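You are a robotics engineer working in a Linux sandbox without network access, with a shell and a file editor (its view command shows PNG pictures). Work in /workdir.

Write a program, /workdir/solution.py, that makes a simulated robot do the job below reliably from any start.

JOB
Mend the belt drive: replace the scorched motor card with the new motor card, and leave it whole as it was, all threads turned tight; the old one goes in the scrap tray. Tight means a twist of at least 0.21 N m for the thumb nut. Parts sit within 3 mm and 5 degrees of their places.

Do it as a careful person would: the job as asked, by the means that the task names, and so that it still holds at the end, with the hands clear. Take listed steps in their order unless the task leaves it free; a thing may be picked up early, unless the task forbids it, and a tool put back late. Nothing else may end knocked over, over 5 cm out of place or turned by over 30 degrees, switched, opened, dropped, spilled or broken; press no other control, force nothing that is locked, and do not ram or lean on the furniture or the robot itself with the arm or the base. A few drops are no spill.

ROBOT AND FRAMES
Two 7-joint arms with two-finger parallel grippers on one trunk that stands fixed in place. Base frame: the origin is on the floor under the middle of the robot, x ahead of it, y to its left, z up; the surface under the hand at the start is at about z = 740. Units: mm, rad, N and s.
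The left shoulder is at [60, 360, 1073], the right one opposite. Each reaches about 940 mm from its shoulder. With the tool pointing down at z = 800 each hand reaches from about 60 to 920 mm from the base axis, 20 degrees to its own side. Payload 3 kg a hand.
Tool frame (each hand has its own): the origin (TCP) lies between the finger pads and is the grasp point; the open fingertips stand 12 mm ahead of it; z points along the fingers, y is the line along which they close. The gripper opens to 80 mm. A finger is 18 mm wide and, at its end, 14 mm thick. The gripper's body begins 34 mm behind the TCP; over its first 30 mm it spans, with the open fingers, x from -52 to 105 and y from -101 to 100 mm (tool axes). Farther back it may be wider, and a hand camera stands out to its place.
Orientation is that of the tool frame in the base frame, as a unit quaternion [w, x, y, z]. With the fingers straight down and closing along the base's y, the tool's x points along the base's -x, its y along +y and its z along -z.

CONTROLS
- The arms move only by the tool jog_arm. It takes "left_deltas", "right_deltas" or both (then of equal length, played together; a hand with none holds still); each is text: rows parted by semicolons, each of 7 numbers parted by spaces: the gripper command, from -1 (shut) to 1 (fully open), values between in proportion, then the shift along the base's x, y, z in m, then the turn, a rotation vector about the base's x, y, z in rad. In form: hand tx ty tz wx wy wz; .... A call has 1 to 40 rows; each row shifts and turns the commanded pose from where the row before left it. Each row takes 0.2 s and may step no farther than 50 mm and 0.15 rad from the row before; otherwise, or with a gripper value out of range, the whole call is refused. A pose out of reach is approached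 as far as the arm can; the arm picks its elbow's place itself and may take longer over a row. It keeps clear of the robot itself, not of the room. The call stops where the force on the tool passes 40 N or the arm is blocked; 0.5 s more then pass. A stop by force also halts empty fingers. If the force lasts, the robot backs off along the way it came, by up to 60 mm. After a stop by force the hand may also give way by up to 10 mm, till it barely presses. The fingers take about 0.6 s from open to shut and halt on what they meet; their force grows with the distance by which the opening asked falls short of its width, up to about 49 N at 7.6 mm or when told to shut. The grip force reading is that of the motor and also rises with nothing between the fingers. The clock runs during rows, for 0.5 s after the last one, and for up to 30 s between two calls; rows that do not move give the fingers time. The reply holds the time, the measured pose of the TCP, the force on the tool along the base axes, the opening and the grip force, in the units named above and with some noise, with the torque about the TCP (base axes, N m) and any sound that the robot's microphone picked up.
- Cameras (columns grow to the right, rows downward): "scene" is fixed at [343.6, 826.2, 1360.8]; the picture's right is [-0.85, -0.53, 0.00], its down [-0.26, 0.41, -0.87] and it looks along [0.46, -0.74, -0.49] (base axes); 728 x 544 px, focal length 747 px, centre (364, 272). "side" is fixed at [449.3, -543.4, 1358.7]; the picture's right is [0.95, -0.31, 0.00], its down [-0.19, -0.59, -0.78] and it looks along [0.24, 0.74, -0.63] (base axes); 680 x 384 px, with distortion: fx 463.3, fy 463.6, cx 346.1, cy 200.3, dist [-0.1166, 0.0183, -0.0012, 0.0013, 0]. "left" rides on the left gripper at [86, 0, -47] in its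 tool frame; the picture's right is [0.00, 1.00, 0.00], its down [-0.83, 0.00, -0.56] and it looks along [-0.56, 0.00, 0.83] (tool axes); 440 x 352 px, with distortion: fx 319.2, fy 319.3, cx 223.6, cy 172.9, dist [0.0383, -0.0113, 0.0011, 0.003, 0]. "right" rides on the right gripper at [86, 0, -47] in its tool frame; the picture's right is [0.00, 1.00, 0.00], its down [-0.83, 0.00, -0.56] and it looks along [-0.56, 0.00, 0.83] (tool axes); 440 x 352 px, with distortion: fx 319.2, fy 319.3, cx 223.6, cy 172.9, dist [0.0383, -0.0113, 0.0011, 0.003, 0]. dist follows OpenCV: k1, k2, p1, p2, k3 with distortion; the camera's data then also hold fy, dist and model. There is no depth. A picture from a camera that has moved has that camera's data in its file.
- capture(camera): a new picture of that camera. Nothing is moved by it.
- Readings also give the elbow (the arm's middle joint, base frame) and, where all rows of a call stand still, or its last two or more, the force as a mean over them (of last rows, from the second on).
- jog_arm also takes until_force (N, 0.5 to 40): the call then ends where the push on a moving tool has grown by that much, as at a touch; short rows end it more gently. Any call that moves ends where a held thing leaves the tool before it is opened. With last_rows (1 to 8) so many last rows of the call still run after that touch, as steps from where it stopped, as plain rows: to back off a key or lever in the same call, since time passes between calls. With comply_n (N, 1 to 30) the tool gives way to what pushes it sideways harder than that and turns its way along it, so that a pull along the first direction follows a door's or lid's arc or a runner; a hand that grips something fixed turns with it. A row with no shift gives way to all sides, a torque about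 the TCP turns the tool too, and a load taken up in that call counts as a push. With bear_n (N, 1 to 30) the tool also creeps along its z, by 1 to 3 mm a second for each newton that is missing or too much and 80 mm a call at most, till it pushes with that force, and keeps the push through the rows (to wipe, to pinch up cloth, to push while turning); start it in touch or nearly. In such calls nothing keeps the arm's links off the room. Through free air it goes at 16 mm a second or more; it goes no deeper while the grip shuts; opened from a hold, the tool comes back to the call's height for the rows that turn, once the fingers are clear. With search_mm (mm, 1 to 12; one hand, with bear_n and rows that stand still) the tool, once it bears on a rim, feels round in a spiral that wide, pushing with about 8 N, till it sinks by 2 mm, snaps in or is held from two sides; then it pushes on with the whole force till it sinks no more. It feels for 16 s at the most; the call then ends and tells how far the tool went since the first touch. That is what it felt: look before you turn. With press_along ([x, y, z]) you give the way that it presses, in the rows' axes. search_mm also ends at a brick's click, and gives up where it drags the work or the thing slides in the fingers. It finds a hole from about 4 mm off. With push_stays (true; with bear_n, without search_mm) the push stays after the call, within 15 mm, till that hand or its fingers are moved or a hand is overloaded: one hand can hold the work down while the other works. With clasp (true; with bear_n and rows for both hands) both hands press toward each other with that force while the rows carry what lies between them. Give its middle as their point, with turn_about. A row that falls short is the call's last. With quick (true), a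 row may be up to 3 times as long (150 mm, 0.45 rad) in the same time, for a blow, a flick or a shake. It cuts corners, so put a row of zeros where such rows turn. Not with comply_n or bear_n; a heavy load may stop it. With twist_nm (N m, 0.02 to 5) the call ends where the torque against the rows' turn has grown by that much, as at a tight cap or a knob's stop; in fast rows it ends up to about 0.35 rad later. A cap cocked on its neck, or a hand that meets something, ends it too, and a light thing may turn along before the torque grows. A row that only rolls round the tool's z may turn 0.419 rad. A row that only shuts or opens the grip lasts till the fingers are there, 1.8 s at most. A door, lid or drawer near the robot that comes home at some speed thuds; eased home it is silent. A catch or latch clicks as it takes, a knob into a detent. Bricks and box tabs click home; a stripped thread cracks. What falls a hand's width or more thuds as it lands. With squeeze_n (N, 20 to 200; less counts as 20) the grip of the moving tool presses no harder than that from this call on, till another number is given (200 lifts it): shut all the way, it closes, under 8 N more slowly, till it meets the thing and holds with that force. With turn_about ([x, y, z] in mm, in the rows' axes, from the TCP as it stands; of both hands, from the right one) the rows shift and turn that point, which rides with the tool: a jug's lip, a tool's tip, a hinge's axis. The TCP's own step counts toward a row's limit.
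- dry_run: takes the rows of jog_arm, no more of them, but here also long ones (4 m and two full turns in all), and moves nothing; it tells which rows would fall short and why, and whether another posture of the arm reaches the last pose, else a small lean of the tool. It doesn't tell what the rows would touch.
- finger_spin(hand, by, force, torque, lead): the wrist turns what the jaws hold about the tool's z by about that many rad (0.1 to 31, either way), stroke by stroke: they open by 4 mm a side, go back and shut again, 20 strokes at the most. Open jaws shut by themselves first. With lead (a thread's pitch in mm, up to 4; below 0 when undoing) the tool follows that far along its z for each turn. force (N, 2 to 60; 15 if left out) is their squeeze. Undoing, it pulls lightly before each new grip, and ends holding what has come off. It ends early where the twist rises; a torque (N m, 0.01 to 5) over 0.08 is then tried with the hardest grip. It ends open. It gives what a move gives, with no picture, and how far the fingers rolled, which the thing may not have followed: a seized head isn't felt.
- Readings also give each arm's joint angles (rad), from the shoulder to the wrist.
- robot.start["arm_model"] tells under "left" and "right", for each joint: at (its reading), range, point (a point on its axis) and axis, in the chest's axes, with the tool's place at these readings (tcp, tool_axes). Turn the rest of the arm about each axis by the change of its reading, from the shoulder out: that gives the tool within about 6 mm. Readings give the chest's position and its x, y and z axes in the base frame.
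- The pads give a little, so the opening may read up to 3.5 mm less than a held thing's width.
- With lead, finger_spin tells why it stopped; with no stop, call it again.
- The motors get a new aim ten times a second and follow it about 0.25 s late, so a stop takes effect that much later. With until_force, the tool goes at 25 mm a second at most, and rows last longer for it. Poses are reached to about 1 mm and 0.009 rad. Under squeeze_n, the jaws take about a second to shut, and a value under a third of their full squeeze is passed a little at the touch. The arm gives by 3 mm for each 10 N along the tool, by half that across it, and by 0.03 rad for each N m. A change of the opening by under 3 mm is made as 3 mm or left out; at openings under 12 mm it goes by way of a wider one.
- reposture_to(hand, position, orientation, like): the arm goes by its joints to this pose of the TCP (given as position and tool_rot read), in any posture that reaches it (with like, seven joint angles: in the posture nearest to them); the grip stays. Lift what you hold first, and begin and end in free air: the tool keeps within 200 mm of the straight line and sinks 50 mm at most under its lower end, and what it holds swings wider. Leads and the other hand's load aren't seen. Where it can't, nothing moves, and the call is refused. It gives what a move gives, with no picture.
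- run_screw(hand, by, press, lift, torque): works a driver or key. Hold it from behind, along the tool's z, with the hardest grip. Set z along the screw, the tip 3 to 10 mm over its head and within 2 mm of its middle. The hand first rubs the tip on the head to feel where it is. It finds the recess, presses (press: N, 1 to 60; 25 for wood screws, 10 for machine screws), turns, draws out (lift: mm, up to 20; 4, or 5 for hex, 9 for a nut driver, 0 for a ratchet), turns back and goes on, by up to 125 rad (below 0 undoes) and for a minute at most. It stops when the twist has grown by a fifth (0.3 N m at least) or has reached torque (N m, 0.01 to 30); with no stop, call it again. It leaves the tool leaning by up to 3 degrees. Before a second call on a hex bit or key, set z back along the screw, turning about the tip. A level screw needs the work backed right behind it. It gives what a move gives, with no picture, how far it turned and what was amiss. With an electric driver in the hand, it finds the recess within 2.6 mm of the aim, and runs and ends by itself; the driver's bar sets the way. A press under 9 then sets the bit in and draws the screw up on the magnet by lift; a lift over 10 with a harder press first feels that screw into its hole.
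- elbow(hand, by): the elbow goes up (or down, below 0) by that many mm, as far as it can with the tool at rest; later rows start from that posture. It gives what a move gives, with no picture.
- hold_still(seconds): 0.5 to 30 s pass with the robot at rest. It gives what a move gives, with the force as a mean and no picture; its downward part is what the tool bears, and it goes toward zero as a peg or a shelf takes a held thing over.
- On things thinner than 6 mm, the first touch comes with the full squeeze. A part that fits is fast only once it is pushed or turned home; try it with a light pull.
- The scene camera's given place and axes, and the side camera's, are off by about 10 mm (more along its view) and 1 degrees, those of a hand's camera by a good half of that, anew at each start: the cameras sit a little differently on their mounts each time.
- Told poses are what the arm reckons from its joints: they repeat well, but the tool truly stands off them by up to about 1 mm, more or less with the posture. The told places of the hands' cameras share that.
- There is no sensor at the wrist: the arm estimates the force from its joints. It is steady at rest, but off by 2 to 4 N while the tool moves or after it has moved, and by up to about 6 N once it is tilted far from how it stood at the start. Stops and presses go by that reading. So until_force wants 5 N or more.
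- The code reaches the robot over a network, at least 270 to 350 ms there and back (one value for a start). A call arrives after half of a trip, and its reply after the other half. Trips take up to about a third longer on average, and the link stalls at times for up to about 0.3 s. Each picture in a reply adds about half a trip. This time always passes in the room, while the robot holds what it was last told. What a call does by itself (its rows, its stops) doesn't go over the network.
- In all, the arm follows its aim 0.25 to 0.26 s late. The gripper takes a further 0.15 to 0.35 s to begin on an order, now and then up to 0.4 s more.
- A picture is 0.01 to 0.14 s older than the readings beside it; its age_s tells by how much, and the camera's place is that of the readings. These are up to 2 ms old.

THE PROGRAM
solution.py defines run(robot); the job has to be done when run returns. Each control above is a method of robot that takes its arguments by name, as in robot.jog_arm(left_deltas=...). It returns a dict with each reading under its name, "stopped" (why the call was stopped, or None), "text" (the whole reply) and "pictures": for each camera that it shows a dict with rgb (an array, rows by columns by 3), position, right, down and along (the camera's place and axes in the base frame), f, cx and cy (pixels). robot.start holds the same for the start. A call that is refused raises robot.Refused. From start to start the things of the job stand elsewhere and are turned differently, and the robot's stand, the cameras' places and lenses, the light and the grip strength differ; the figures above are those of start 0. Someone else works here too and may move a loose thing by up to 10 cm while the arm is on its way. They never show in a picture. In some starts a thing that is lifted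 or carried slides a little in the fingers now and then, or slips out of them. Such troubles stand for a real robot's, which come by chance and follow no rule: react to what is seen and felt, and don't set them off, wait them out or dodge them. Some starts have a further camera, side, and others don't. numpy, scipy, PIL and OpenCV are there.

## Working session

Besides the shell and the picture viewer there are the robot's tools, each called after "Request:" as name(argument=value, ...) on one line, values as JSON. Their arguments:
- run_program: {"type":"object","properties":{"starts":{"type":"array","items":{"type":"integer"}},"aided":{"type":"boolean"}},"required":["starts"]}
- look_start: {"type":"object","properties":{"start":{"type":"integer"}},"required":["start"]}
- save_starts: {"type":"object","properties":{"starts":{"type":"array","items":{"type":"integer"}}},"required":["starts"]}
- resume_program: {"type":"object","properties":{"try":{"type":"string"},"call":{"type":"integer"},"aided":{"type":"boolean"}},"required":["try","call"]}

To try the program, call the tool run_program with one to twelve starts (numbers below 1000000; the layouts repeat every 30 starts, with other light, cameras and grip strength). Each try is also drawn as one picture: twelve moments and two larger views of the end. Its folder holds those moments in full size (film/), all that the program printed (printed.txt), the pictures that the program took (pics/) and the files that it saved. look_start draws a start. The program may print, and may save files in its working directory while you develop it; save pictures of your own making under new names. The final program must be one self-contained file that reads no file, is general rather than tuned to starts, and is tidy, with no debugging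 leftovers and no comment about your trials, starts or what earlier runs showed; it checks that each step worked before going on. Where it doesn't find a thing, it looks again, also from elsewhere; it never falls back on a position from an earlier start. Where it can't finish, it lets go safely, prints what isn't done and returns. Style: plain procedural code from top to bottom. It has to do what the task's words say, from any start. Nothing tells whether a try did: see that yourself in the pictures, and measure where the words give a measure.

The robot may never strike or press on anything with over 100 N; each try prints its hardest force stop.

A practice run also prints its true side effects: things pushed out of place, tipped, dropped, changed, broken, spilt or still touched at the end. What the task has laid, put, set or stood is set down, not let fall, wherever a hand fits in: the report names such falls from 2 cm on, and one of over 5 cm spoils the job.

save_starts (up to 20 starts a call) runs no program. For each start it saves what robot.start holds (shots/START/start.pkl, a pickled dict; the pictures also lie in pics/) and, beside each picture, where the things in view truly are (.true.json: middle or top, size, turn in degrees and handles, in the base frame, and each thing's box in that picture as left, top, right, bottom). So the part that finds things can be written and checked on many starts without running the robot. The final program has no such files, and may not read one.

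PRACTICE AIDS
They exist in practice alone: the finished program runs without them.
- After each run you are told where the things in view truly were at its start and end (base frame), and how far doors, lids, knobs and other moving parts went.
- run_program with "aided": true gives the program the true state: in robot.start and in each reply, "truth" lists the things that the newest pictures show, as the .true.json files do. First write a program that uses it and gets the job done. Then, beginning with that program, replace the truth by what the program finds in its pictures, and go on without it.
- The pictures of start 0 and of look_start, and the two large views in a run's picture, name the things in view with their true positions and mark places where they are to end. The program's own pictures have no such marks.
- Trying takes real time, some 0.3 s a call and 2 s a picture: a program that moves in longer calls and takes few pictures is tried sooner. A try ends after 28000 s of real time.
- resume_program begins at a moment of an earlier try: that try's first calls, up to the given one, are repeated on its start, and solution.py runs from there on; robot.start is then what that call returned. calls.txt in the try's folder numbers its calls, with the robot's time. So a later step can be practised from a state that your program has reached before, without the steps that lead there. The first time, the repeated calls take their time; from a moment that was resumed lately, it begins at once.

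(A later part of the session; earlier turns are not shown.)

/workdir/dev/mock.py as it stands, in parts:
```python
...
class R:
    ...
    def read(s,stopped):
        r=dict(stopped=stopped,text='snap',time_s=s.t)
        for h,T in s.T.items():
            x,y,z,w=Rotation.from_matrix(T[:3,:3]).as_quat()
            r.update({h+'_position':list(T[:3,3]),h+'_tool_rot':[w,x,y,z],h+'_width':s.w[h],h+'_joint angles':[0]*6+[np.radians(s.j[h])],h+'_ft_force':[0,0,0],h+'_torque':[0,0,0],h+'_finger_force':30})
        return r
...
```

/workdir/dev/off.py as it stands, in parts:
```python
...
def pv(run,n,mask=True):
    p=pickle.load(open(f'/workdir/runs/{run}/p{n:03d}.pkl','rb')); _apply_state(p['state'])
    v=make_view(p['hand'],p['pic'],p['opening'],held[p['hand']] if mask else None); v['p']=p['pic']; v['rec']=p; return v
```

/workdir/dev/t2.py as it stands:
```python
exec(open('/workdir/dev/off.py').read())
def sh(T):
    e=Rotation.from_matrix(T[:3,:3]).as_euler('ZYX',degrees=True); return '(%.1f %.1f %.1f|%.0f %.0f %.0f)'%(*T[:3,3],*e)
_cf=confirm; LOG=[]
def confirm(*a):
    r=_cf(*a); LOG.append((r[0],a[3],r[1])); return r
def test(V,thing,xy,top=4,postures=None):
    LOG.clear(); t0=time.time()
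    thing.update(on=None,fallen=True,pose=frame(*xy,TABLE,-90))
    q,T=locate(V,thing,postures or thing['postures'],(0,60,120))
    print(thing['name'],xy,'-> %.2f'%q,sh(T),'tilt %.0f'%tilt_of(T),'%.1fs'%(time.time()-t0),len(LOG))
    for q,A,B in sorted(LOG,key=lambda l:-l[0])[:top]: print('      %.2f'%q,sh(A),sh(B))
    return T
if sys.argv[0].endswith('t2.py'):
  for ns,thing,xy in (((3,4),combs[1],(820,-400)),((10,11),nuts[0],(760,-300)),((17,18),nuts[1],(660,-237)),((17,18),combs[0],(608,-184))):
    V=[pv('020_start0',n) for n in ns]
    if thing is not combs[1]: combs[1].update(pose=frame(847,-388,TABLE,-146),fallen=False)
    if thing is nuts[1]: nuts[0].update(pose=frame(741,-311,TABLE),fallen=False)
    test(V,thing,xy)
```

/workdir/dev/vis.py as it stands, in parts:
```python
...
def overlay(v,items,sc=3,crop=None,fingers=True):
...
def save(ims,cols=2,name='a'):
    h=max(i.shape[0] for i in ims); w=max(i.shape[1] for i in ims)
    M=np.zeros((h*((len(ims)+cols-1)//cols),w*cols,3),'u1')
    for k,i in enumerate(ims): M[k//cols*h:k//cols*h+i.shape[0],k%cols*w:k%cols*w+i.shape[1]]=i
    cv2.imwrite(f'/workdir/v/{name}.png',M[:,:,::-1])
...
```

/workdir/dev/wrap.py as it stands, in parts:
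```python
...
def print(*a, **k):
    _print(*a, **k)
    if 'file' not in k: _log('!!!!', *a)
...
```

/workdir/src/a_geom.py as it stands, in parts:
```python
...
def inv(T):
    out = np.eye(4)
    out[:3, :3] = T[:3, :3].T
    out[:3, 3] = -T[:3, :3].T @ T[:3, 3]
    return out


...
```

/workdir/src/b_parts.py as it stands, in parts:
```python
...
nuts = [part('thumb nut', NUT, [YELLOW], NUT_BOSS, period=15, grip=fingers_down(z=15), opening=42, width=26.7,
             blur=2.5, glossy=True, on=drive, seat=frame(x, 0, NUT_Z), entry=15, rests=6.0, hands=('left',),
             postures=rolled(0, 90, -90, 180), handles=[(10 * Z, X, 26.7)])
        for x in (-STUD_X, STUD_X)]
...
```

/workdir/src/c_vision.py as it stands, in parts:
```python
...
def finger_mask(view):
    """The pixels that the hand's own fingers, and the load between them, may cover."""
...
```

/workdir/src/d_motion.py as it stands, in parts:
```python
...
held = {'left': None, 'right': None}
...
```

```bash
cd /workdir; cat dev/off.py; cat dev/t7.py; for r in 56 58 57 44 48; do echo "== $r"; grep -n '!!!!\|STEP' runs/022_start$r/log.txt | cut -c1-150 | head -60; done
```

```text
exec(open('/workdir/dev/s4.py').read())
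_w=open('/workdir/dev/wrap.py').read(); exec(_w[_w.index('def _apply_state'):_w.index('def _restore')])
def st(run,k): _apply_state(pickle.load(open(f'/workdir/runs/{run}/state{k:02d}.pkl','rb')))
def pv(run,n,mask=True):
    p=pickle.load(open(f'/workdir/runs/{run}/p{n:03d}.pkl','rb')); _apply_state(p['state'])
    v=make_view(p['hand'],p['pic'],p['opening'],held[p['hand']] if mask else None); v['p']=p['pic']; v['rec']=p; return v
# Monte Carlo of the mover on saved states
exec(open('/workdir/dev/t2.py').read())
import glob
def tl(h,P): l,y=attitude(h,P); return '%s lean %.0f(%s) hd %.0f z %.0f'%(h[0],np.linalg.norm(l),'up' if P[2,0]>0 else 'low',y,P[2,3])
def draw(thing,label):
    h=relief(standing(*on_bench(thing))); im=np.stack([h*.9,bare*90+h*0,h*.9],-1).clip(0,255).astype('u1'); im=cv2.resize(im,None,fx=2,fy=2,interpolation=cv2.INTER_NEAREST)
    for t in on_bench(thing): poly(im,t['shape']['solids'][:1],t['pose'],(255,255,255))
    poly(im,thing['shape']['solids'][:1],thing['pose'],(255,255,0))
    im=np.ascontiguousarray(im[::-1,::-1][60:350,40:740]); cv2.putText(im,label,(5,20),0,.6,(255,255,255),2); return im
if sys.argv[0].endswith('t7.py'):
  rng=np.random.default_rng(int(sys.argv[1])); runs=sorted(p.split('/')[-2] for p in glob.glob('/workdir/runs/*/state13.pkl'))[int(sys.argv[1])%2::2]
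  stats={}; ims=[]; N=int(sys.argv[2]) if len(sys.argv)>2 else 2
  for run in runs:
    for i,thing in enumerate(CASING[::-1]):
      for rep in range(N):
        st(run,13)
        for t in THINGS: t['barred']=[]; t['fallen']=False
        for t in CASING[::-1][:i]: rest_on(t,drive)
        room=surroundings(thing); free=(grown(~bare,12)==0)&(grown(room[0],8)==0); P0=thing['pose']
        for _ in range(200):
            a=rng.uniform(0,6.283); d=rng.uniform(50,100); T=moved(P0,d*np.cos(a),d*np.sin(a))@frame(yaw=rng.uniform(-10,10))
            if free[footprint(thing['shape']['solids'],T)].all(): break
        else: continue
        thing['pose']=T; res='loop'; t0=time.time()
        for k in range(4):
            if plan_grip(thing,thing['pose'],room): res='ok%d'%k; break
            way=plan_rescue(thing,room)
            if not way: res='NONE'; break
            h,g,w,tg,fin=way
            if fingers_caught(thing['pose']@g,w+5,room[0]): res='CAUGHT'; break
            thing['pose']=fin
        stats.setdefault(thing['name'],[]).append(res)
        if not res.startswith('ok'): thing['pose']=T; ims.append(draw(thing,'%s %s %s'%(run[4:],thing['name'],res))); print(run,thing['name'],res,sh(T),'%.1fs'%(time.time()-t0),flush=True)
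  from collections import Counter
  for k,v in stats.items(): print(k,dict(Counter(v)))
  if ims: save(ims[:12],3); import shutil; shutil.copy('/workdir/v/a.png',f'/workdir/v/b{int(sys.argv[1])%2}.png')
== 56
1:==== STEP 0 survey  t=0 call=0
24:==== STEP 1 set_up  t=31 call=16
56:==== STEP 2 fetch_holder  t=108 call=39
74:==== STEP 3 allot_parking  t=139 call=52
77:==== STEP 4 park thumb nut t=143 call=54
111:==== STEP 5 park thumb nut t=242 call=82
138:!!!! Setback: the thumb nut slipped out of the fingers.
151:!!!! Setback: the thumb nut cannot be taken where it lies.
163:!!!! Setback: the thumb nut cannot be taken where it lies.
175:!!!! Setback: the thumb nut cannot be taken where it lies.
187:!!!! Setback: the thumb nut cannot be taken where it lies.
199:!!!! Setback: the thumb nut cannot be taken where it lies.
211:!!!! Setback: the thumb nut cannot be taken where it lies.
223:!!!! Setback: the thumb nut cannot be taken where it lies.
224:==== STEP 6 withdraw  t=525 call=149
227:!!!! Not done: take off the thumb nut; take off the cover; take off the air filter; take off the fan plate; take off the card comb; take off the c
== 58
1:==== STEP 0 survey  t=0 call=0
24:==== STEP 1 set_up  t=32 call=16
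56:==== STEP 2 fetch_holder  t=89 call=39
62:==== STEP 3 allot_parking  t=97 call=42
65:==== STEP 4 park thumb nut t=101 call=44
91:!!!! Setback: the thumb nut slipped out of the fingers.
138:!!!! Setback: the thumb nut cannot be taken where it lies.
182:!!!! Setback: the thumb nut cannot be taken where it lies.
226:!!!! Setback: the thumb nut cannot be taken where it lies.
274:!!!! Setback: the thumb nut cannot be taken where it lies.
318:!!!! Setback: the thumb nut cannot be taken where it lies.
364:!!!! Setback: the thumb nut cannot be taken where it lies.
412:!!!! Setback: the thumb nut cannot be taken where it lies.
413:==== STEP 5 withdraw  t=913 call=282
416:!!!! Not done: take off the thumb nut; take off the thumb nut; take off the cover; take off the air filter; take off the fan plate; take off the c
== 57
1:==== STEP 0 survey  t=0 call=0
30:!!!! Setback: the left camera could not be calibrated.
59:!!!! Setback: the left camera could not be calibrated.
82:==== STEP 1 set_up  t=140 call=64
114:==== STEP 2 fetch_holder  t=201 call=87
120:==== STEP 3 allot_parking  t=209 call=90
123:==== STEP 4 park thumb nut t=213 call=92
158:!!!! Setback: the thumb nut did not come down flat on the bench.
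196:!!!! Setback: the thumb nut did not come down flat on the bench.
236:!!!! Setback: the thumb nut did not come down flat on the bench.
273:==== STEP 5 park thumb nut t=472 call=191
310:!!!! Setback: the thumb nut did not come down flat on the bench.
332:!!!! Setback: the fingers missed the thumb nut.
376:!!!! Setback: the thumb nut did not come down flat on the bench.
413:==== STEP 6 park cover t=721 call=284
437:==== STEP 7 park air filter t=757 call=300
462:!!!! Setback: the air filter did not come down flat on the bench.
497:!!!! Setback: the air filter did not come down flat on the bench.
532:!!!! Setback: the air filter did not come down flat on the bench.
567:!!!! Setback: the air filter did not come down flat on the bench.
590:!!!! Setback: the air filter slipped out of the fingers.
626:!!!! Setback: the air filter did not come down flat on the bench.
661:!!!! Setback: the air filter did not come down flat on the bench.
698:!!!! Setback: the air filter did not come down flat on the bench.
699:==== STEP 8 withdraw  t=1151 call=480
703:!!!! Not done: take off the air filter; take off the fan plate; take off the card comb; take off the card comb; put the scorched card in the tray;
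== 44
1:==== STEP 0 survey  t=0 call=0
24:==== STEP 1 set_up  t=31 call=16
58:==== STEP 2 fetch_holder  t=92 call=41
76:==== STEP 3 allot_parking  t=122 call=54
79:==== STEP 4 park thumb nut t=126 call=56
113:==== STEP 5 park thumb nut t=226 call=84
140:!!!! Setback: the thumb nut slipped out of the fingers.
219:!!!! Setback: the thumb nut slipped out of the fingers.
270:!!!! Setback: the thumb nut slipped out of the fingers.
319:!!!! Setback: the thumb nut slipped out of the fingers.
372:!!!! Setback: the thumb nut slipped out of the fingers.
410:==== STEP 6 park cover t=836 call=288
434:==== STEP 7 park air filter t=872 call=304
459:!!!! Setback: the air filter did not come down flat on the bench.
477:!!!! Setback: the air filter is no longer between the fingers.
515:==== STEP 8 park fan plate t=1002 call=359
540:==== STEP 9 park card comb t=1044 call=376
565:==== STEP 10 park card comb t=1081 call=392
589:==== STEP 11 scrap_old_card  t=1122 call=408
622:==== STEP 12 fit_new_card  t=1171 call=427
642:!!!! Setback: the new card slipped out of the fingers.
656:!!!! Setback: the new card cannot be taken where it lies.
671:!!!! Setback: the new card cannot be taken where it lies.
683:!!!! Setback: the new card cannot be taken where it lies.
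698:!!!! Setback: the new card cannot be taken where it lies.
713:!!!! Setback: the new card cannot be taken where it lies.
725:!!!! Setback: the new card cannot be taken where it lies.
740:!!!! Setback: the new card cannot be taken where it lies.
741:==== STEP 13 withdraw  t=1415 call=483
744:!!!! Not done: fit the new card; refit the card comb; refit the card comb; refit the fan plate; refit the air filter; refit the cover; refit the t
== 48
1:==== STEP 0 survey  t=0 call=0
24:==== STEP 1 set_up  t=34 call=16
56:==== STEP 2 fetch_holder  t=93 call=39
62:==== STEP 3 allot_parking  t=101 call=42
65:==== STEP 4 park thumb nut t=105 call=44
99:==== STEP 5 park thumb nut t=206 call=72
134:==== STEP 6 park cover t=306 call=101
159:==== STEP 7 park air filter t=343 call=118
183:==== STEP 8 park fan plate t=376 call=134
207:==== STEP 9 park card comb t=414 call=150
232:==== STEP 10 park card comb t=450 call=166
258:==== STEP 11 scrap_old_card  t=493 call=182
291:==== STEP 12 fit_new_card  t=542 call=201
334:!!!! Setback: the left arm fell short.
348:==== STEP 13 refit card comb t=642 call=238
387:==== STEP 14 refit card comb t=689 call=260
435:==== STEP 15 refit fan plate t=744 call=286
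477:==== STEP 16 refit air filter t=795 call=311
495:!!!! Setback: the air filter is no longer between the fingers.
549:!!!! Setback: the air filter is no longer between the fingers.
563:!!!! Setback: the air filter is no longer between the fingers.
621:!!!! Setback: the air filter is no longer between the fingers.
635:!!!! Setback: the air filter is no longer between the fingers.
649:!!!! Setback: the air filter is no longer between the fingers.
752:==== STEP 17 refit cover t=1454 call=499
803:==== STEP 18 refit_nut thumb nut t=1515 call=531
878:==== STEP 19 refit_nut thumb nut t=1660 call=581
979:!!!! Setback: the fingers lost the nut.
1034:!!!! Setback: the fingers lost the nut.
1072:!!!! Setback: the thumb nut does not come away.
1096:!!!! Setback: the thumb nut does not come away.
1119:!!!! Setback: the thumb nut does not come away.
1142:!!!! Setback: the thumb nut does not come away.
1164:!!!! Setback: the thumb nut does not come away.
1189:!!!! Setback: the thumb nut does not come away.
1190:==== STEP 20 withdraw  t=2369 call=799
1194:!!!! Not done: refit the thumb nut; put the card holder back; put the drive back.
```

```bash
cd /workdir; sed -n '1,82p' runs/022_start57/log.txt | grep -v "travel\|go<" | cut -c1-200; sed -n '145,160p' runs/022_start57/log.txt | cut -c1-220; grep -h "calibrate (" runs/02[12]*/log.txt | cut -c1-100 | awk '{print $2,$3,$4,$5,$6,$NF}' | head -50
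```

```text
==== STEP 0 survey  t=0 call=0
#3 PIC 1 right survey
#6 PIC 2 left survey
#8 PIC 3 left survey
#10 PIC 4 left survey
   seek drive True (737.5 200.8 740.0|-170.2 0.0 0.0)
   seek card holder True (722.5 488.6 740.0|-53.4 0.0 0.0)
   seek scrap tray True (865.1 -133.9 740.0|-121.7 0.0 0.0)
#12 PIC 5 left calibrate_camera<survey
#14 PIC 6 left calibrate_camera<survey
#16 PIC 7 left calibrate_camera<survey
#18 PIC 8 left calibrate_camera<survey
#20 PIC 9 left calibrate_camera<survey
#22 PIC 10 left calibrate_camera<survey
#24 PIC 11 left find<calibrate_camera<survey
   seek drive True (719.0 147.1 740.0|-81.3 0.0 0.0)
!!!! Setback: the left camera could not be calibrated.
#27 PIC 12 right survey
#30 PIC 13 left survey
#32 PIC 14 left survey
#34 PIC 15 left survey
   seek drive True (736.8 200.9 740.0|-170.0 0.0 0.0)
   seek card holder True (722.8 487.7 740.0|-53.2 0.0 0.0)
   seek scrap tray True (864.2 -134.4 740.0|-121.4 0.0 0.0)
#36 PIC 16 left calibrate_camera<survey
#38 PIC 17 left calibrate_camera<survey
#40 PIC 18 left calibrate_camera<survey
#42 PIC 19 left calibrate_camera<survey
#44 PIC 20 left calibrate_camera<survey
#46 PIC 21 left calibrate_camera<survey
#48 PIC 22 left find<calibrate_camera<survey
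   seek drive True (719.1 147.3 740.0|-81.3 0.0 0.0)
!!!! Setback: the left camera could not be calibrated.
#51 PIC 23 right survey
#54 PIC 24 left survey
#56 PIC 25 left survey
#58 PIC 26 left survey
   seek drive True (713.8 166.6 740.0|-80.1 0.0 0.0)
   seek card holder True (722.5 487.9 740.0|-53.4 0.0 0.0)
   seek scrap tray True (865.2 -133.8 740.0|-121.8 0.0 0.0)
#60 PIC 27 left calibrate_camera<survey
#62 PIC 28 left calibrate_camera<survey
#64 PIC 29 left calibrate_camera<survey
   calibrate (3.8 -1.6 -24.0|-0.1 -0.2 -0.1) (711.5 151.6 740.0|-81.3 0.0 0.0) 0.96
   seek card holder True (722.8 500.8 740.0|-53.1 0.0 0.0)
   seek scrap tray True (866.3 -133.7 740.0|-122.7 0.0 0.0)
==== STEP 1 set_up  t=140 call=64
#112 289/400 l wind_back<undo_nut<park [625.4, 138.0, 889.6] y-208 l0 e 0.2 0.1 -0.6|0.0 -0.2 -0.6 F -1 -0 -1 Tz -0.06 w 41.6 0.1 j-8 27 30 -173 
#113 293/411 l stroke<undo_nut<park [625.5, 138.1, 890.8] y91 l0 e 0.1 0.1 0.0|-0.0 0.2 0.6 F -1 1 -0 Tz 0.14 w 26.6 47.2 j40 25 -19 104 
#114 295/415 l feel<undo_nut<park [626.0, 137.8, 902.9] y90 l0 e 0.5 -0.3 0.1|-0.0 -0.0 -0.3 F -2 -1 -0 Tz 0.13 w 26.6 46.9 j40 24 -20 105 
#115 298/422 l go<travel<lower [619.9, 492.5, 935.5] y45 l0 e -0.1 0.5 0.5|0.2 -0.3 0.3 F -3 1 -0 Tz -0.07 w 26.6 47.0 j11 16 -25 26 
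#116 PIC 39 left measure_grasp<lower<put
   grasp thumb nut [ 0.05 -0.04 -5.45  0.   -0.04 -0.  ] ['0.14', '0.54', '0.30', '0.28'] (619.9 492.5 925.9|45.3 -0.4 -0.0)
     TRUE thumb nut [620.0, 493.0, 929.0] 88.0 0 [920.0, 937.0]
     TRUE thumb nut [625.0, -15.0, 878.0] -90.0 0 [870.0, 887.0]
#117 301/428 l go<settle<lower [619.8, 491.8, 773.3] y45 l0 e -0.2 -0.3 -1.3|-0.3 -0.1 -0.2 F -2 1 0 Tz 0.09 w 26.6 46.7 j6 36 -18 16 
#118 306/436 l feel<sink<lower [619.6, 491.9, 754.8] y45 l0 e -0.2 0.1 7.2|0.1 0.0 -0.0 F -1 1 -0 Tz 0.12 w 26.6 46.9 j5 38 -16 15 ['stopped in row 17 (left hand): FORCE, as far along as t']
#119 307/439 l feel<sink<lower [619.5, 491.9, 754.8] y45 l0 e -0.1 0.0 7.2|-0.0 0.0 0.0 F -1 1 -1 Tz 0.12 w 26.6 47.4 j5 38 -16 15 ['stopped in row 6 (left hand): FORCE, as far along as th']
#120 309/441 l set_jaws<let_go<put [619.5, 491.9, 754.8] y45 l0 e 0.0 0.0 0.0|0.0 0.0 0.0 F -1 1 -1 Tz 0.12 w 41.6 0.1 j5 38 -16 15 
#121 311/443 l go<let_go<put [619.1, 492.0, 794.8] y45 l0 e -0.4 0.1 0.0|-0.0 0.0 0.0 F -1 -0 -2 Tz 0.05 w 41.6 0.0 j7 33 -19 17 
!!!! Setback: the thumb nut did not come down flat on the bench.
#122 318/448 l feel<recover [619.8, 491.9, 934.9] y45 l0 e 0.7 -0.1 -0.1|-0.0 0.0 0.0 F 1 0 -0 Tz -0.07 w 41.6 0.1 j12 16 -26 25 
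#123 320/450 l go<travel<look_round [566.0, 478.9, 980.5] y13 l10 e 0.1 -0.3 -0.4|0.1 0.2 -0.4 F -2 1 -1 Tz 0.06 w 79.4 0.2 j10 7 -24 -3 
(-6.4 -2.1 -8.5|-1.0 -0.7 0.0) 0.94
(6.8 0.1 7.2|-0.5 0.1 0.3) 0.95
(-4.6 -3.7 -5.8|-0.4 -0.2 0.2) 0.97
(0.2 -0.9 5.4|-0.1 -0.3 -0.3) 0.96
(1.7 0.6 -10.2|-0.8 0.2 0.3) 0.95
(1.6 -2.7 4.7|0.6 0.2 -0.2) 0.95
(-0.6 6.4 -10.3|0.3 0.2 0.1) 0.88
(0.8 0.6 9.6|0.3 -0.4 -0.1) 0.95
(2.7 -3.2 2.8|0.5 -0.3 0.6) 0.95
(1.8 1.8 6.0|0.1 0.8 0.6) 0.95
(0.6 0.5 3.3|-0.1 -0.1 0.3) 0.94
(3.4 10.1 -5.5|-0.4 0.3 -0.3) 0.96
(0.8 -0.3 1.0|-0.5 -0.1 0.1) 0.96
(3.2 0.8 1.0|0.8 -0.9 -0.2) 0.93
(-7.0 -3.8 5.6|-0.2 -0.5 0.1) 0.94
(-1.3 -1.9 4.1|1.1 -0.5 0.2) 0.93
(-0.1 6.2 0.1|0.2 0.1 0.3) 0.95
(2.8 -8.1 2.6|0.2 0.8 -0.1) 0.98
(6.3 -0.4 -5.5|-0.1 -0.2 0.5) 0.93
(-0.2 1.8 -3.7|1.1 0.3 0.6) 0.92
(-2.1 2.3 -4.0|0.2 -0.1 0.1) 0.83
(7.2 5.7 8.5|-0.5 -0.1 -0.4) 0.97
(-1.3 -4.3 -10.1|1.1 0.1 0.3) 0.93
(-4.8 -2.3 -8.5|-0.1 -1.1 -0.0) 0.95
(7.2 0.1 7.2|-0.1 -0.0 0.2) 0.96
(1.3 0.5 -10.2|-0.8 0.3 0.3) 0.93
(-0.6 -2.6 4.8|-0.3 0.7 -0.2) 0.95
(-0.8 6.3 -10.5|0.4 0.2 0.0) 0.93
(0.3 0.7 9.5|0.1 -0.3 -0.1) 0.94
(0.7 -0.0 0.8|-0.5 -0.1 0.1) 0.96
(2.1 0.8 1.2|-0.3 -0.7 -0.2) 0.93
(-9.2 -3.9 5.8|-1.2 -0.0 0.1) 0.94
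(-1.0 -3.3 7.6|-0.3 0.1 0.2) 0.93
(-2.0 -1.8 4.3|0.8 -0.4 0.2) 0.93
(0.5 6.3 0.2|0.5 -0.1 0.3) 0.94
(-3.8 3.2 4.0|-0.0 -0.0 0.1) 0.98
(-1.7 -3.8 4.5|-0.7 -0.5 -0.1) 0.95
(1.8 -1.1 -5.9|-0.1 0.0 -0.5) 0.92
(1.6 -0.5 -4.5|0.2 -0.4 -0.4) 0.95
(3.8 -1.6 -24.0|-0.1 -0.2 -0.1) 0.96
(-2.0 4.3 -3.9|-0.2 -0.2 -0.2) 0.94
(0.9 -7.9 -1.6|-0.7 0.1 0.1) 0.91
(0.3 5.5 2.8|0.1 0.0 0.1) 0.95
```

```bash
cd /workdir; cat src/c_vision.py
```

```text
# ---------------------------------------------------------------- pictures

MOUNT = np.array([[0, -0.8262, -0.5633, 86.0], [1, 0, 0, 0], [0, -0.5633, 0.8262, -47.0], [0, 0, 0, 1]])
mount_error = {'left': np.eye(4), 'right': np.eye(4)}
calibrated = {'left': False, 'right': False}


def make_view(hand, picture, opening, load=None):
    told = np.eye(4)
    told[:3] = np.c_[picture['right'], picture['down'], picture['along'], picture['position']]
    told[:3, :3] = Rotation.from_matrix(told[:3, :3]).as_matrix()
    rgb = cv2.GaussianBlur(picture['rgb'].astype(np.float32), (0, 0), 0.7)
    return dict(hand=hand, told=told, tool=told @ inv(MOUNT), opening=opening, load=load, rgb=rgb,
                colours=classify(rgb), focal=np.array([picture['f'], picture.get('fy', picture['f'])]),
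                centre=np.array([picture['cx'], picture['cy']]), dist=picture.get('dist', np.zeros(5)))


def classify(rgb):
    r, g, b = np.moveaxis(cv2.GaussianBlur(rgb, (0, 0), 0.7) + 4, 2, 0)
    brightest = np.maximum(np.maximum(r, g), b)
    colours = np.where(brightest < 105, DARK, LIGHT).astype(np.uint8)
    colours[(g > 1.5 * r) & (g > 1.1 * b) & (g > 24)] = GREEN
    colours[(b > 1.3 * r) & (b > 1.05 * g) & (b > 45)] = STEEL
    colours[(b > 2.0 * r) & (b > 1.55 * g) & (b > 45)] = BLUE
    colours[(r > 1.5 * b) & (g > 1.3 * b) & (r > 0.85 * g) & (r > 50)] = YELLOW
    colours[(r > 1.6 * g) & (r > 1.6 * b) & (r > 50)] = RED
    return colours


def camera(view):
    return view['told'] @ mount_error[view['hand']]


def pixels(view, points):
    """Where points, given in the camera's frame, show in the picture."""
    xy = np.clip(points[..., :2] / np.maximum(points[..., 2:], 1.0), -1.6, 1.6)
    x, y = xy[..., 0], xy[..., 1]
    k1, k2, p1, p2, k3 = view['dist']
    r = x * x + y * y
    scale = 1 + r * (k1 + r * (k2 + r * k3))
    bent = np.stack([x * scale + 2 * p1 * x * y + p2 * (r + 2 * x * x),
                     y * scale + 2 * p2 * x * y + p1 * (r + 2 * y * y)], -1)
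    return bent * view['focal'] + view['centre']


def on_plane(view, uv, z):
    """The points at height z that these pixels show."""
    flat = (np.asarray(uv, float).reshape(-1, 1, 2) - view['centre']) / view['focal']
    xy = cv2.undistortPoints(flat, np.eye(3), np.asarray(view['dist'], float)).reshape(-1, 2)
    C = camera(view)
    rays = np.c_[xy, np.ones(len(xy))] @ C[:3, :3].T
    return C[:3, 3] + rays * ((z - C[2, 3]) / np.minimum(rays[:, 2], -1e-3))[:, None]


def in_picture(view, uv, margin=0.0):
    height, width = view['colours'].shape
    return ((uv >= margin) & (uv <= [width - 1 - margin, height - 1 - margin])).all(-1)


def finger_mask(view):
    """The pixels that the hand's own fingers, and the load between them, may cover."""
    key = 'fingers', mount_error[view['hand']].tobytes()
    if key not in view:
        spare = 1.5 if calibrated[view['hand']] else 11.0
        mask = np.zeros(view['colours'].shape, np.uint8)
        to_camera = inv(MOUNT @ mount_error[view['hand']])
        for side in (-1, 1):
            for thick, wide, back, tip in ((15, 19, -14, 12), (26, 22, -36, -12)):
                corners = box(0, side * (view['opening'] + thick) / 2, wide + 2 * spare, thick + 2 * spare,
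                              back, tip + spare, DARK)['corners']
                uv = pixels(view, apply(to_camera, corners))
                cv2.fillConvexPoly(mask, cv2.convexHull(np.round(uv).astype(np.int32)), 1)
        if view['load']:
            load = render(view, view['load']['thing']['shape'], to_camera @ view['load']['grasp']) < 255
            mask |= cv2.dilate(load.astype(np.uint8), np.ones((15, 15), np.uint8))
        view[key] = mask > 0
    return view[key]


def open_to_view(view, uv, margin=0.0):
    ok = in_picture(view, uv, margin)
    at = np.round(uv[ok]).astype(int)
    ok[ok] = ~finger_mask(view)[at[:, 1], at[:, 0]]
    return ok


# ---------------------------------------------------------------- fitting a model to a picture's edges


def match_edges(view, shape, to_camera, reach):
    """For each edge point of the model in sight, the picture's edge across it within reach (mm)."""
    eye = inv(to_camera)[:3, 3]
    points = shape['points']
    front_a = ((eye - points) * shape['normal_a']).sum(1) > 0
    front_b = ((eye - points) * shape['normal_b']).sum(1) > 0
    rim = front_a != front_b
    index = np.flatnonzero((rim | (front_a & shape['sharp'])) & ~(shape['mark'] & (reach > 3.5)))
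    seen = apply(to_camera, points[index])
    index = index[open_to_view(view, pixels(view, seen), 3) & (seen[:, 2] > 15)]
    index = index[~hidden(points[index], eye, shape['solids'])]
    points = points[index]
    seen = apply(to_camera, points)
    uv = pixels(view, seen)
    if len(points) == 0:
        return dict(points=points, across=uv, target=uv, weight=np.zeros(0), span=np.zeros(0), count=0)
    along = pixels(view, apply(to_camera, points + 0.5 * shape['tangents'][index])) - uv
    along /= np.linalg.norm(along, axis=1)[:, None] + 1e-9
    across = along[:, ::-1] * [1, -1]
    outward = pixels(view, apply(to_camera, points + 0.5 * shape['outward'][index])) - uv
    across *= np.where((across * outward).sum(1) < 0, -1, 1)[:, None]
    span = np.clip(reach * view['focal'][0] / seen[:, 2], 1.5, 30)
    limit = np.ceil(span.max()) + 2.5
    steps = np.arange(-limit, limit + 0.1, 0.5)
    at = (uv[:, None] + steps[:, None] * across[:, None]).astype(np.float32)
    profile = sum(cv2.remap(view['rgb'], at + (slide * along[:, None]).astype(np.float32), None, cv2.INTER_LINEAR,
                            borderMode=cv2.BORDER_REPLICATE) for slide in (-1.2, 0, 1.2)) / 3
    own = cv2.remap(view['colours'], at, None, cv2.INTER_NEAREST) == shape['colour'][index, None]
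    change = profile[:, 4:] - profile[:, :-4]
    slope = np.linalg.norm(change, axis=2)
    before, peak, after, steps = slope[:, 2:-4], slope[:, 3:-3], slope[:, 4:-2], steps[5:-5]
    peaks = (peak >= before) & (peak > after) & (peak > 9) & (np.abs(steps) <= span[:, None])
    brighter_outside = change[:, 3:-3].sum(2) > 0
    peaks &= ~shape['mark'][index, None] | (brighter_outside == (shape['colour'][index, None] == DARK))
    merit = peaks * np.sqrt(peak) * np.exp(-(steps / span[:, None]) ** 2)
    merit *= 1 + rim[index, None] * (own[:, :-10] & ~own[:, 10:])
    best = merit.argmax(1)
    before, peak, after = (a[np.arange(len(best)), best] for a in (before, peak, after))
    offset = steps[best] + 0.25 * (before - after) / np.minimum(before - 2 * peak + after, -1e-3)
    found = peaks.any(1)
    return dict(points=points[found], across=across[found], target=(uv + offset[:, None] * across)[found],
                weight=np.minimum(peak[found] / 40, 1), span=span[found], count=len(points))


def misses(view, match, to_camera):
    return ((pixels(view, apply(to_camera, match['points'])) - match['target']) * match['across']).sum(1)


def solve(views, matches, place, x, sigma, slack=0.6, rounds=3):
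    """Robust least squares for x, with a prior of 0 +- sigma; place(view, x) is model to camera."""
    def residuals(x):
        return np.concatenate([misses(v, m, place(v, x)) for v, m in zip(views, matches)])

    weight = np.concatenate([m['weight'] for m in matches])
    tolerance = slack * np.concatenate([m['span'] for m in matches])
    for _ in range(rounds):
        r = residuals(x)
        J = np.stack([(residuals(x + 0.01 * e) - r) / 0.01 for e in np.eye(len(x))], 1)
        w = 0.5 * weight / (1 + (r / tolerance) ** 2) ** 2
        x = x - np.linalg.solve((J.T * w) @ J + np.diag(sigma ** -2.0), (J.T * w) @ r + x / sigma ** 2)
    return x


def fit(views, shape, place, sigma, reaches=(6, 4, 3, 2, 1), x=None):
    """Returns the fitted x and the share of the model's edges that the pictures then bear out."""
    sigma = np.asarray(sigma, float)
    x = np.zeros(len(sigma)) if x is None else x
    for reach in reaches:
        matches = [match_edges(v, shape, place(v, x), reach) for v in views]
        x = solve(views, matches, place, x, sigma)
    close = sum((np.abs(misses(v, m, place(v, x))) < 1.0).sum() for v, m in zip(views, matches))
    return x, close / max(sum(m['count'] for m in matches), 20)


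def fit_resting(views, shape, T, reaches=(6, 4, 3, 2, 1)):
    """Refines place and heading of a thing that rests on something level."""
    def pose(x):
        return frame(T[0, 3] + x[0], T[1, 3] + x[1], T[2, 3], x[2]) @ frame(*-T[:3, 3]) @ T

    x, quality = fit(views, shape, lambda v, x: inv(camera(v)) @ pose(x), [15, 15, 10], reaches)
    return pose(x), quality


def fit_free(views, shape, T, sigma=(10, 10, 10, 5, 5, 5), reaches=(6, 4, 3, 2, 1)):
    x, quality = fit(views, shape, lambda v, x: inv(camera(v)) @ T @ nudge(x), sigma, reaches)
    return T @ nudge(x), quality


def match_card_ends(view, to_camera):
    """Matches the foot's corner and the tab's shoulder of a card that is seen edge-on, or gives None."""
    points = np.array([[68.5, 0, 0], [16, 0, 57.4]]) * [np.sign(inv(to_camera)[0, 3]), 1, 1]
    uv = pixels(view, apply(to_camera, points))
    rows, columns = np.indices(view['colours'].shape)
    corridor = np.abs(columns - np.interp(rows, uv[:, 1], uv[:, 0])) < 26
    blue = ((view['colours'] == BLUE) & corridor).sum(1)
    bluish = (np.isin(view['colours'], (BLUE, STEEL)) & corridor).sum(1)
    tip, shoulder = np.round(uv[:, 1]).astype(int)
    corners = [r for r in range(max(tip - 40, 4), tip + 40) if bluish[r:r + 12].min() > 1 and not bluish[r - 4:r - 2].any()]
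    steps = [(blue[r:r + 4].mean() - blue[r - 4:r].mean(), r) for r in range(shoulder - 60, shoulder + 20)]
    if not corners or max(steps)[0] < 10:
        return None
    uv[:, 1] = corners[0] - 1.5, max(steps)[1] - 0.5
    return dict(points=points, across=np.array([[0, 1], [0, 1]]), target=uv, weight=np.full(2, 4), span=np.full(2, 99))


def calibrate(views, shape, poses):
    """Finds the camera's true seat on the hand from views of one thing, fitted in each view alone."""
    hand = views[0]['hand']
    matches = [match_edges(v, shape, inv(camera(v)) @ T, 1) for v, T in zip(views, poses)]
    middle = np.mean([T[:3, 3] for T in poses], 0)
    start = frame(middle[0], middle[1], TABLE, yaw_of(poses[0]))

    def pose(x):
        return start @ frame(x[6], x[7], x[8], x[9])

    def place(view, x):
        return inv(view['told'] @ nudge(x[:6])) @ pose(x)

    sigma = np.array([8, 8, 8, 1, 1, 1, 30, 30, HEIGHT_DOUBT, 5.0])
    x = solve(views, matches, place, np.zeros(10), sigma, 100, 4)
    x = solve(views, matches, place, x, sigma, 2, 4)
    x, quality = fit(views, shape, place, sigma, (1.5, 1), x)
    mount_error[hand] = nudge(x[:6])
    return pose(x), quality


# ---------------------------------------------------------------- searching a picture for a model


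def render(view, shape, to_camera, scale=1.0):
    """The colours that the model would show, 255 where it is not."""
    height, width = view['colours'].shape
    canvas = np.full((int(height * scale), int(width * scale)), 255, np.uint8)
    eye = inv(to_camera)[:3, 3]
    for s in sorted(shape['solids'], key=lambda s: s['corners'][:, 2].mean() * np.sign(eye[2])):
        seen = apply(to_camera, s['corners'])
        if seen[:, 2].min() > 5 and not (s['flat'] and eye[2] < s['corners'][0, 2]):
            hull = cv2.convexHull(np.round(pixels(view, seen) * scale * 8).astype(np.int32))
            cv2.fillConvexPoly(canvas, hull, int(s['colour']), shift=3)
    return canvas


LIKENESS = np.array([  # rows: the colour expected; columns: the colour seen
    [0, 0, 0, 0, 0, 0, 0, 0],
    [0, 1, 0, 0, 0, .3, 0, 0],
    [0, -1, 1, .4, -1, .1, -.5, -1],
    [0, -1, .5, 1, -.5, .2, -.3, -1],
    [0, -.4, -1, -1, 1, 0, .3, 0],
    [0, -.6, -.3, -.3, -1, 1, 0, -1],
    [0, -.6, -.6, -1, -.3, .2, 1, -1],
    [0, -1, -1, -1, -.5, -.3, -.5, 1]], np.float32)


def likeness(view, shape, T):
    """How well the picture's colours bear out the model there (1 at best), and how much of it is in sight."""
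    canvas = render(view, shape, inv(camera(view)) @ T)
    inside = (canvas < 255) & ~finger_mask(view)
    if inside.sum() < 30:
        return -1.0, 0.0
    outline = cv2.convexHull(pixels(view, apply(inv(camera(view)) @ T, shape['corners'])).astype(np.float32))
    seen = np.zeros(canvas.shape, np.uint8)
    cv2.fillConvexPoly(seen, outline.astype(np.int32), 1)
    share = (seen & ~finger_mask(view)).sum() / max(cv2.contourArea(outline), 1)
    return LIKENESS[canvas[inside], view['colours'][inside]].mean(), min(share, 1.0)


def slide_model(view, shape, T, radius, scale):
    """Slides the model's picture by up to radius (mm); returns the best score and the pose that goes with it."""
    to_camera = inv(camera(view)) @ T
    canvas = render(view, shape, to_camera, scale)
    if (canvas < 255).sum() < 12:
        return -1.0, T
    middle = shape['corners'].mean(0)
    seen = apply(to_camera, middle)
    pad = int(min(radius * view['focal'][0] * scale / seen[2], 60)) + 1
    rim = (cv2.dilate((canvas < 255).astype(np.uint8), np.ones((7, 7), np.uint8)) > 0) & (canvas == 255)
    left, top, width, height = cv2.boundingRect((rim | (canvas < 255)).astype(np.uint8))
    colours = np.where(finger_mask(view), OTHER, view['colours']).astype(np.uint8)
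    colours = cv2.resize(colours, canvas.shape[::-1], interpolation=cv2.INTER_NEAREST)
    colours = np.pad(colours, pad)[top:top + height + 2 * pad, left:left + width + 2 * pad]
    canvas, rim = (a[top:top + height, left:left + width] for a in (canvas, rim))
    shown = [c for c in np.unique(canvas) if c < 255]
    areas = np.array([(canvas == c).sum() for c in shown])
    score = 0.4 * cv2.matchTemplate(LIKENESS[GREEN][colours], (rim / max(rim.sum(), 1)).astype(np.float32),
                                    cv2.TM_CCORR)
    for c, area, part in zip(shown, areas, np.sqrt(areas) / np.sqrt(areas).sum()):
        score += cv2.matchTemplate(LIKENESS[c][colours], (canvas == c).astype(np.float32), cv2.TM_CCORR) * part / area
    row, column = np.unravel_index(score.argmax(), score.shape)
    middle = apply(T, middle)
    there = on_plane(view, pixels(view, seen) + (np.array([column, row]) - pad) / scale, middle[2])[0]
    return score.max(), moved(T, *(there - middle))


def search(view, shape, guesses, radius, keep=3):
    """The best of the guessed poses of a resting thing, slid into place and fitted: (pose, quality)."""
    size = np.ptp(shape['corners'], axis=0).max()
    tried = []
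    for T in guesses:
        distance = np.linalg.norm(T[:3, 3] - camera(view)[:3, 3])
        scale = min(1.0, 90 * distance / (size * view['focal'][0]))
        tried.append((*slide_model(view, shape, T, radius, scale), scale))
    best = None, -1.0
    for _, T, scale in sorted(tried, key=lambda t: -t[0])[:keep]:
        T = slide_model(view, shape, T, radius / 2, scale)[1]
        T, quality = fit_resting([view], shape, T)
        alike, share = likeness(view, shape, T)
        quality = np.sqrt(quality * max(alike, 0)) * min(1.0, share / 0.3)
        if quality > best[1]:
            best = T, quality
    return best


def blobs(view, wanted, z, least_area, most_area=np.inf):
    """Middles (at height z) of the patches of the wanted colours whose area (mm2) lies in these bounds."""
    mask = (np.isin(view['colours'], wanted) & ~finger_mask(view)).astype(np.uint8)
    mask = cv2.morphologyEx(mask, cv2.MORPH_CLOSE, np.ones((5, 5), np.uint8))
    mask = cv2.morphologyEx(mask, cv2.MORPH_OPEN, np.ones((3, 3), np.uint8))
    _, _, stats, centres = cv2.connectedComponentsWithStats(mask)
    found = []
    for area, centre in sorted(zip(stats[1:, 4], centres[1:]), key=lambda b: -b[0]):
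        point = on_plane(view, centre, z)[0]
        if least_area < area * (np.linalg.norm(point - camera(view)[:3, 3]) / view['focal'][0]) ** 2 < most_area:
            found.append(point)
    return found
```

```bash
cd /workdir; cat dev/s4.py | head -40; cat dev/t2.py | head -20; cat > /tmp/a1.py <<'EOF'
exec(open('/workdir/dev/off.py').read())
ims=[]
for n in (4,27,39):
    v=pv('022_start57',n,False)
    im=v['p']['rgb'].copy(); m=finger_mask(v); im[m^cv2.erode(m.astype('u1'),np.ones((3,3),'u1')).astype(bool)]=255
    ims.append(im)
    print([ (t['name'],t.get('centre'),t.get('yaw')) for t in v['rec']['truth'] if 'chassis' in t['name']])
v=pv('022_start57',39,False); h=held['left']
T=v['tool']@inv(h['grip'])
ims.append(overlay(v,[(nuts[0]['shape'],T)],1))
save(ims,2)
EOF
python /tmp/a1.py
```

```text
exec(open('/workdir/dev/s3.py').read())
def poly(im,solids,T,col):
    for s in solids:
        p=apply(T,s['corners']); q=(p[:,:2]-GRID[0,0,:2])/CELL*2
        cv2.polylines(im,[cv2.convexHull(np.round(q[:,::-1]).astype('i4'))],True,col,1)
def plan_all(s):
    t0=time.time()
    try: W=plan_work_spot()
    except Setback as e: print(s,e); W=None
    h=relief(standing(holder,tray)); im=np.stack([h*.9,bare*90+h*0,h*.9],-1).astype('u1'); im=cv2.resize(im,None,fx=2,fy=2,interpolation=cv2.INTER_NEAREST)
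    poly(im,BASE,drive['pose'],(100,100,255))
    if W is not None:
        t1=time.time()-t0
        F=plan_fetch(grown(relief([(CLOSED,W)]+standing(tray)),12)); pinch=None if F is holder["pose"] else pinch_on_tab()
        lh,_,L,slant=plan_scrapping(W)
        sp32=plan_parking(W,F,L,[32]); sp=sp32 or plan_parking(W,F,L,[16,10])
        print(s,'W',W[:2,3],round(yaw_of(W)),'via',len(plan_carry(drive['pose'],W,standing(holder,tray)))-1,'drag %.0f'%gap(F,holder['pose'])[0],None if pinch is None else '%.0f'%np.linalg.norm(attitude('left',pinch)[0]),'slant',slant,lh,bool(sp32),''.join(p[0][0] for p in sp or []),'%.1fs'%t1)
        poly(im,BASE,W,(255,255,255)); poly(im,HOLDER[:1],F,(0,255,255)); poly(im,HAND[:2],L,(255,128,0))
        if pinch is not None: poly(im,HAND[:2],F@pinch,(0,128,255))
        for t,(hh,g,T) in zip(PARKING_ORDER,sp or []): poly(im,t['shape']['solids'][:1],T,(255,255,0) if hh=='left' else (255,0,0))
    im=np.ascontiguousarray(im[::-1,::-1][60:350,40:740]); cv2.putText(im,str(s),(5,20),0,.7,(255,255,255),2)
    return im
if sys.argv[0].endswith('s4.py'):
  ims=[]
  for s in (31,32,33,34,35,37,38,41,42,51,52,59):
    run=f'013_start{s}'; bare[:]=0; strange[:]=0
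    V=[lp(run,n) for n in (1,2,3,4)]
    drive['pose']=seek(V,Mc,[STEEL],840,9000)[0]; holder['pose']=seek(V,Mh,[BLUE],780,1500)[0]; tray['pose']=seek(V,Mt,[RED],752,6000)[0]
    for v in V: chart(v,[drive,holder,tray])
    ims.append(plan_all(s))
  save(ims,3)
exec(open('/workdir/dev/off.py').read())
def sh(T):
    e=Rotation.from_matrix(T[:3,:3]).as_euler('ZYX',degrees=True); return '(%.1f %.1f %.1f|%.0f %.0f %.0f)'%(*T[:3,3],*e)
_cf=confirm; LOG=[]
def confirm(*a):
    r=_cf(*a); LOG.append((r[0],a[3],r[1])); return r
def test(V,thing,xy,top=4,postures=None):
    LOG.clear(); t0=time.time()
    thing.update(on=None,fallen=True,pose=frame(*xy,TABLE,-90))
    q,T=locate(V,thing,postures or thing['postures'],(0,60,120))
    print(thing['name'],xy,'-> %.2f'%q,sh(T),'tilt %.0f'%tilt_of(T),'%.1fs'%(time.time()-t0),len(LOG))
    for q,A,B in sorted(LOG,key=lambda l:-l[0])[:top]: print('      %.2f'%q,sh(A),sh(B))
    return T
if sys.argv[0].endswith('t2.py'):
  for ns,thing,xy in (((3,4),combs[1],(820,-400)),((10,11),nuts[0],(760,-300)),((17,18),nuts[1],(660,-237)),((17,18),combs[0],(608,-184))):
    V=[pv('020_start0',n) for n in ns]
    if thing is not combs[1]: combs[1].update(pose=frame(847,-388,TABLE,-146),fallen=False)
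    if thing is nuts[1]: nuts[0].update(pose=frame(741,-311,TABLE),fallen=False)
    test(V,thing,xy)
[('drive chassis', [712.0, 152.0, 810.0], -81.0)]
[('drive chassis', [712.0, 152.0, 810.0], -81.0)]
[('drive chassis', [625.0, 62.0, 810.0], -90.0)]
```

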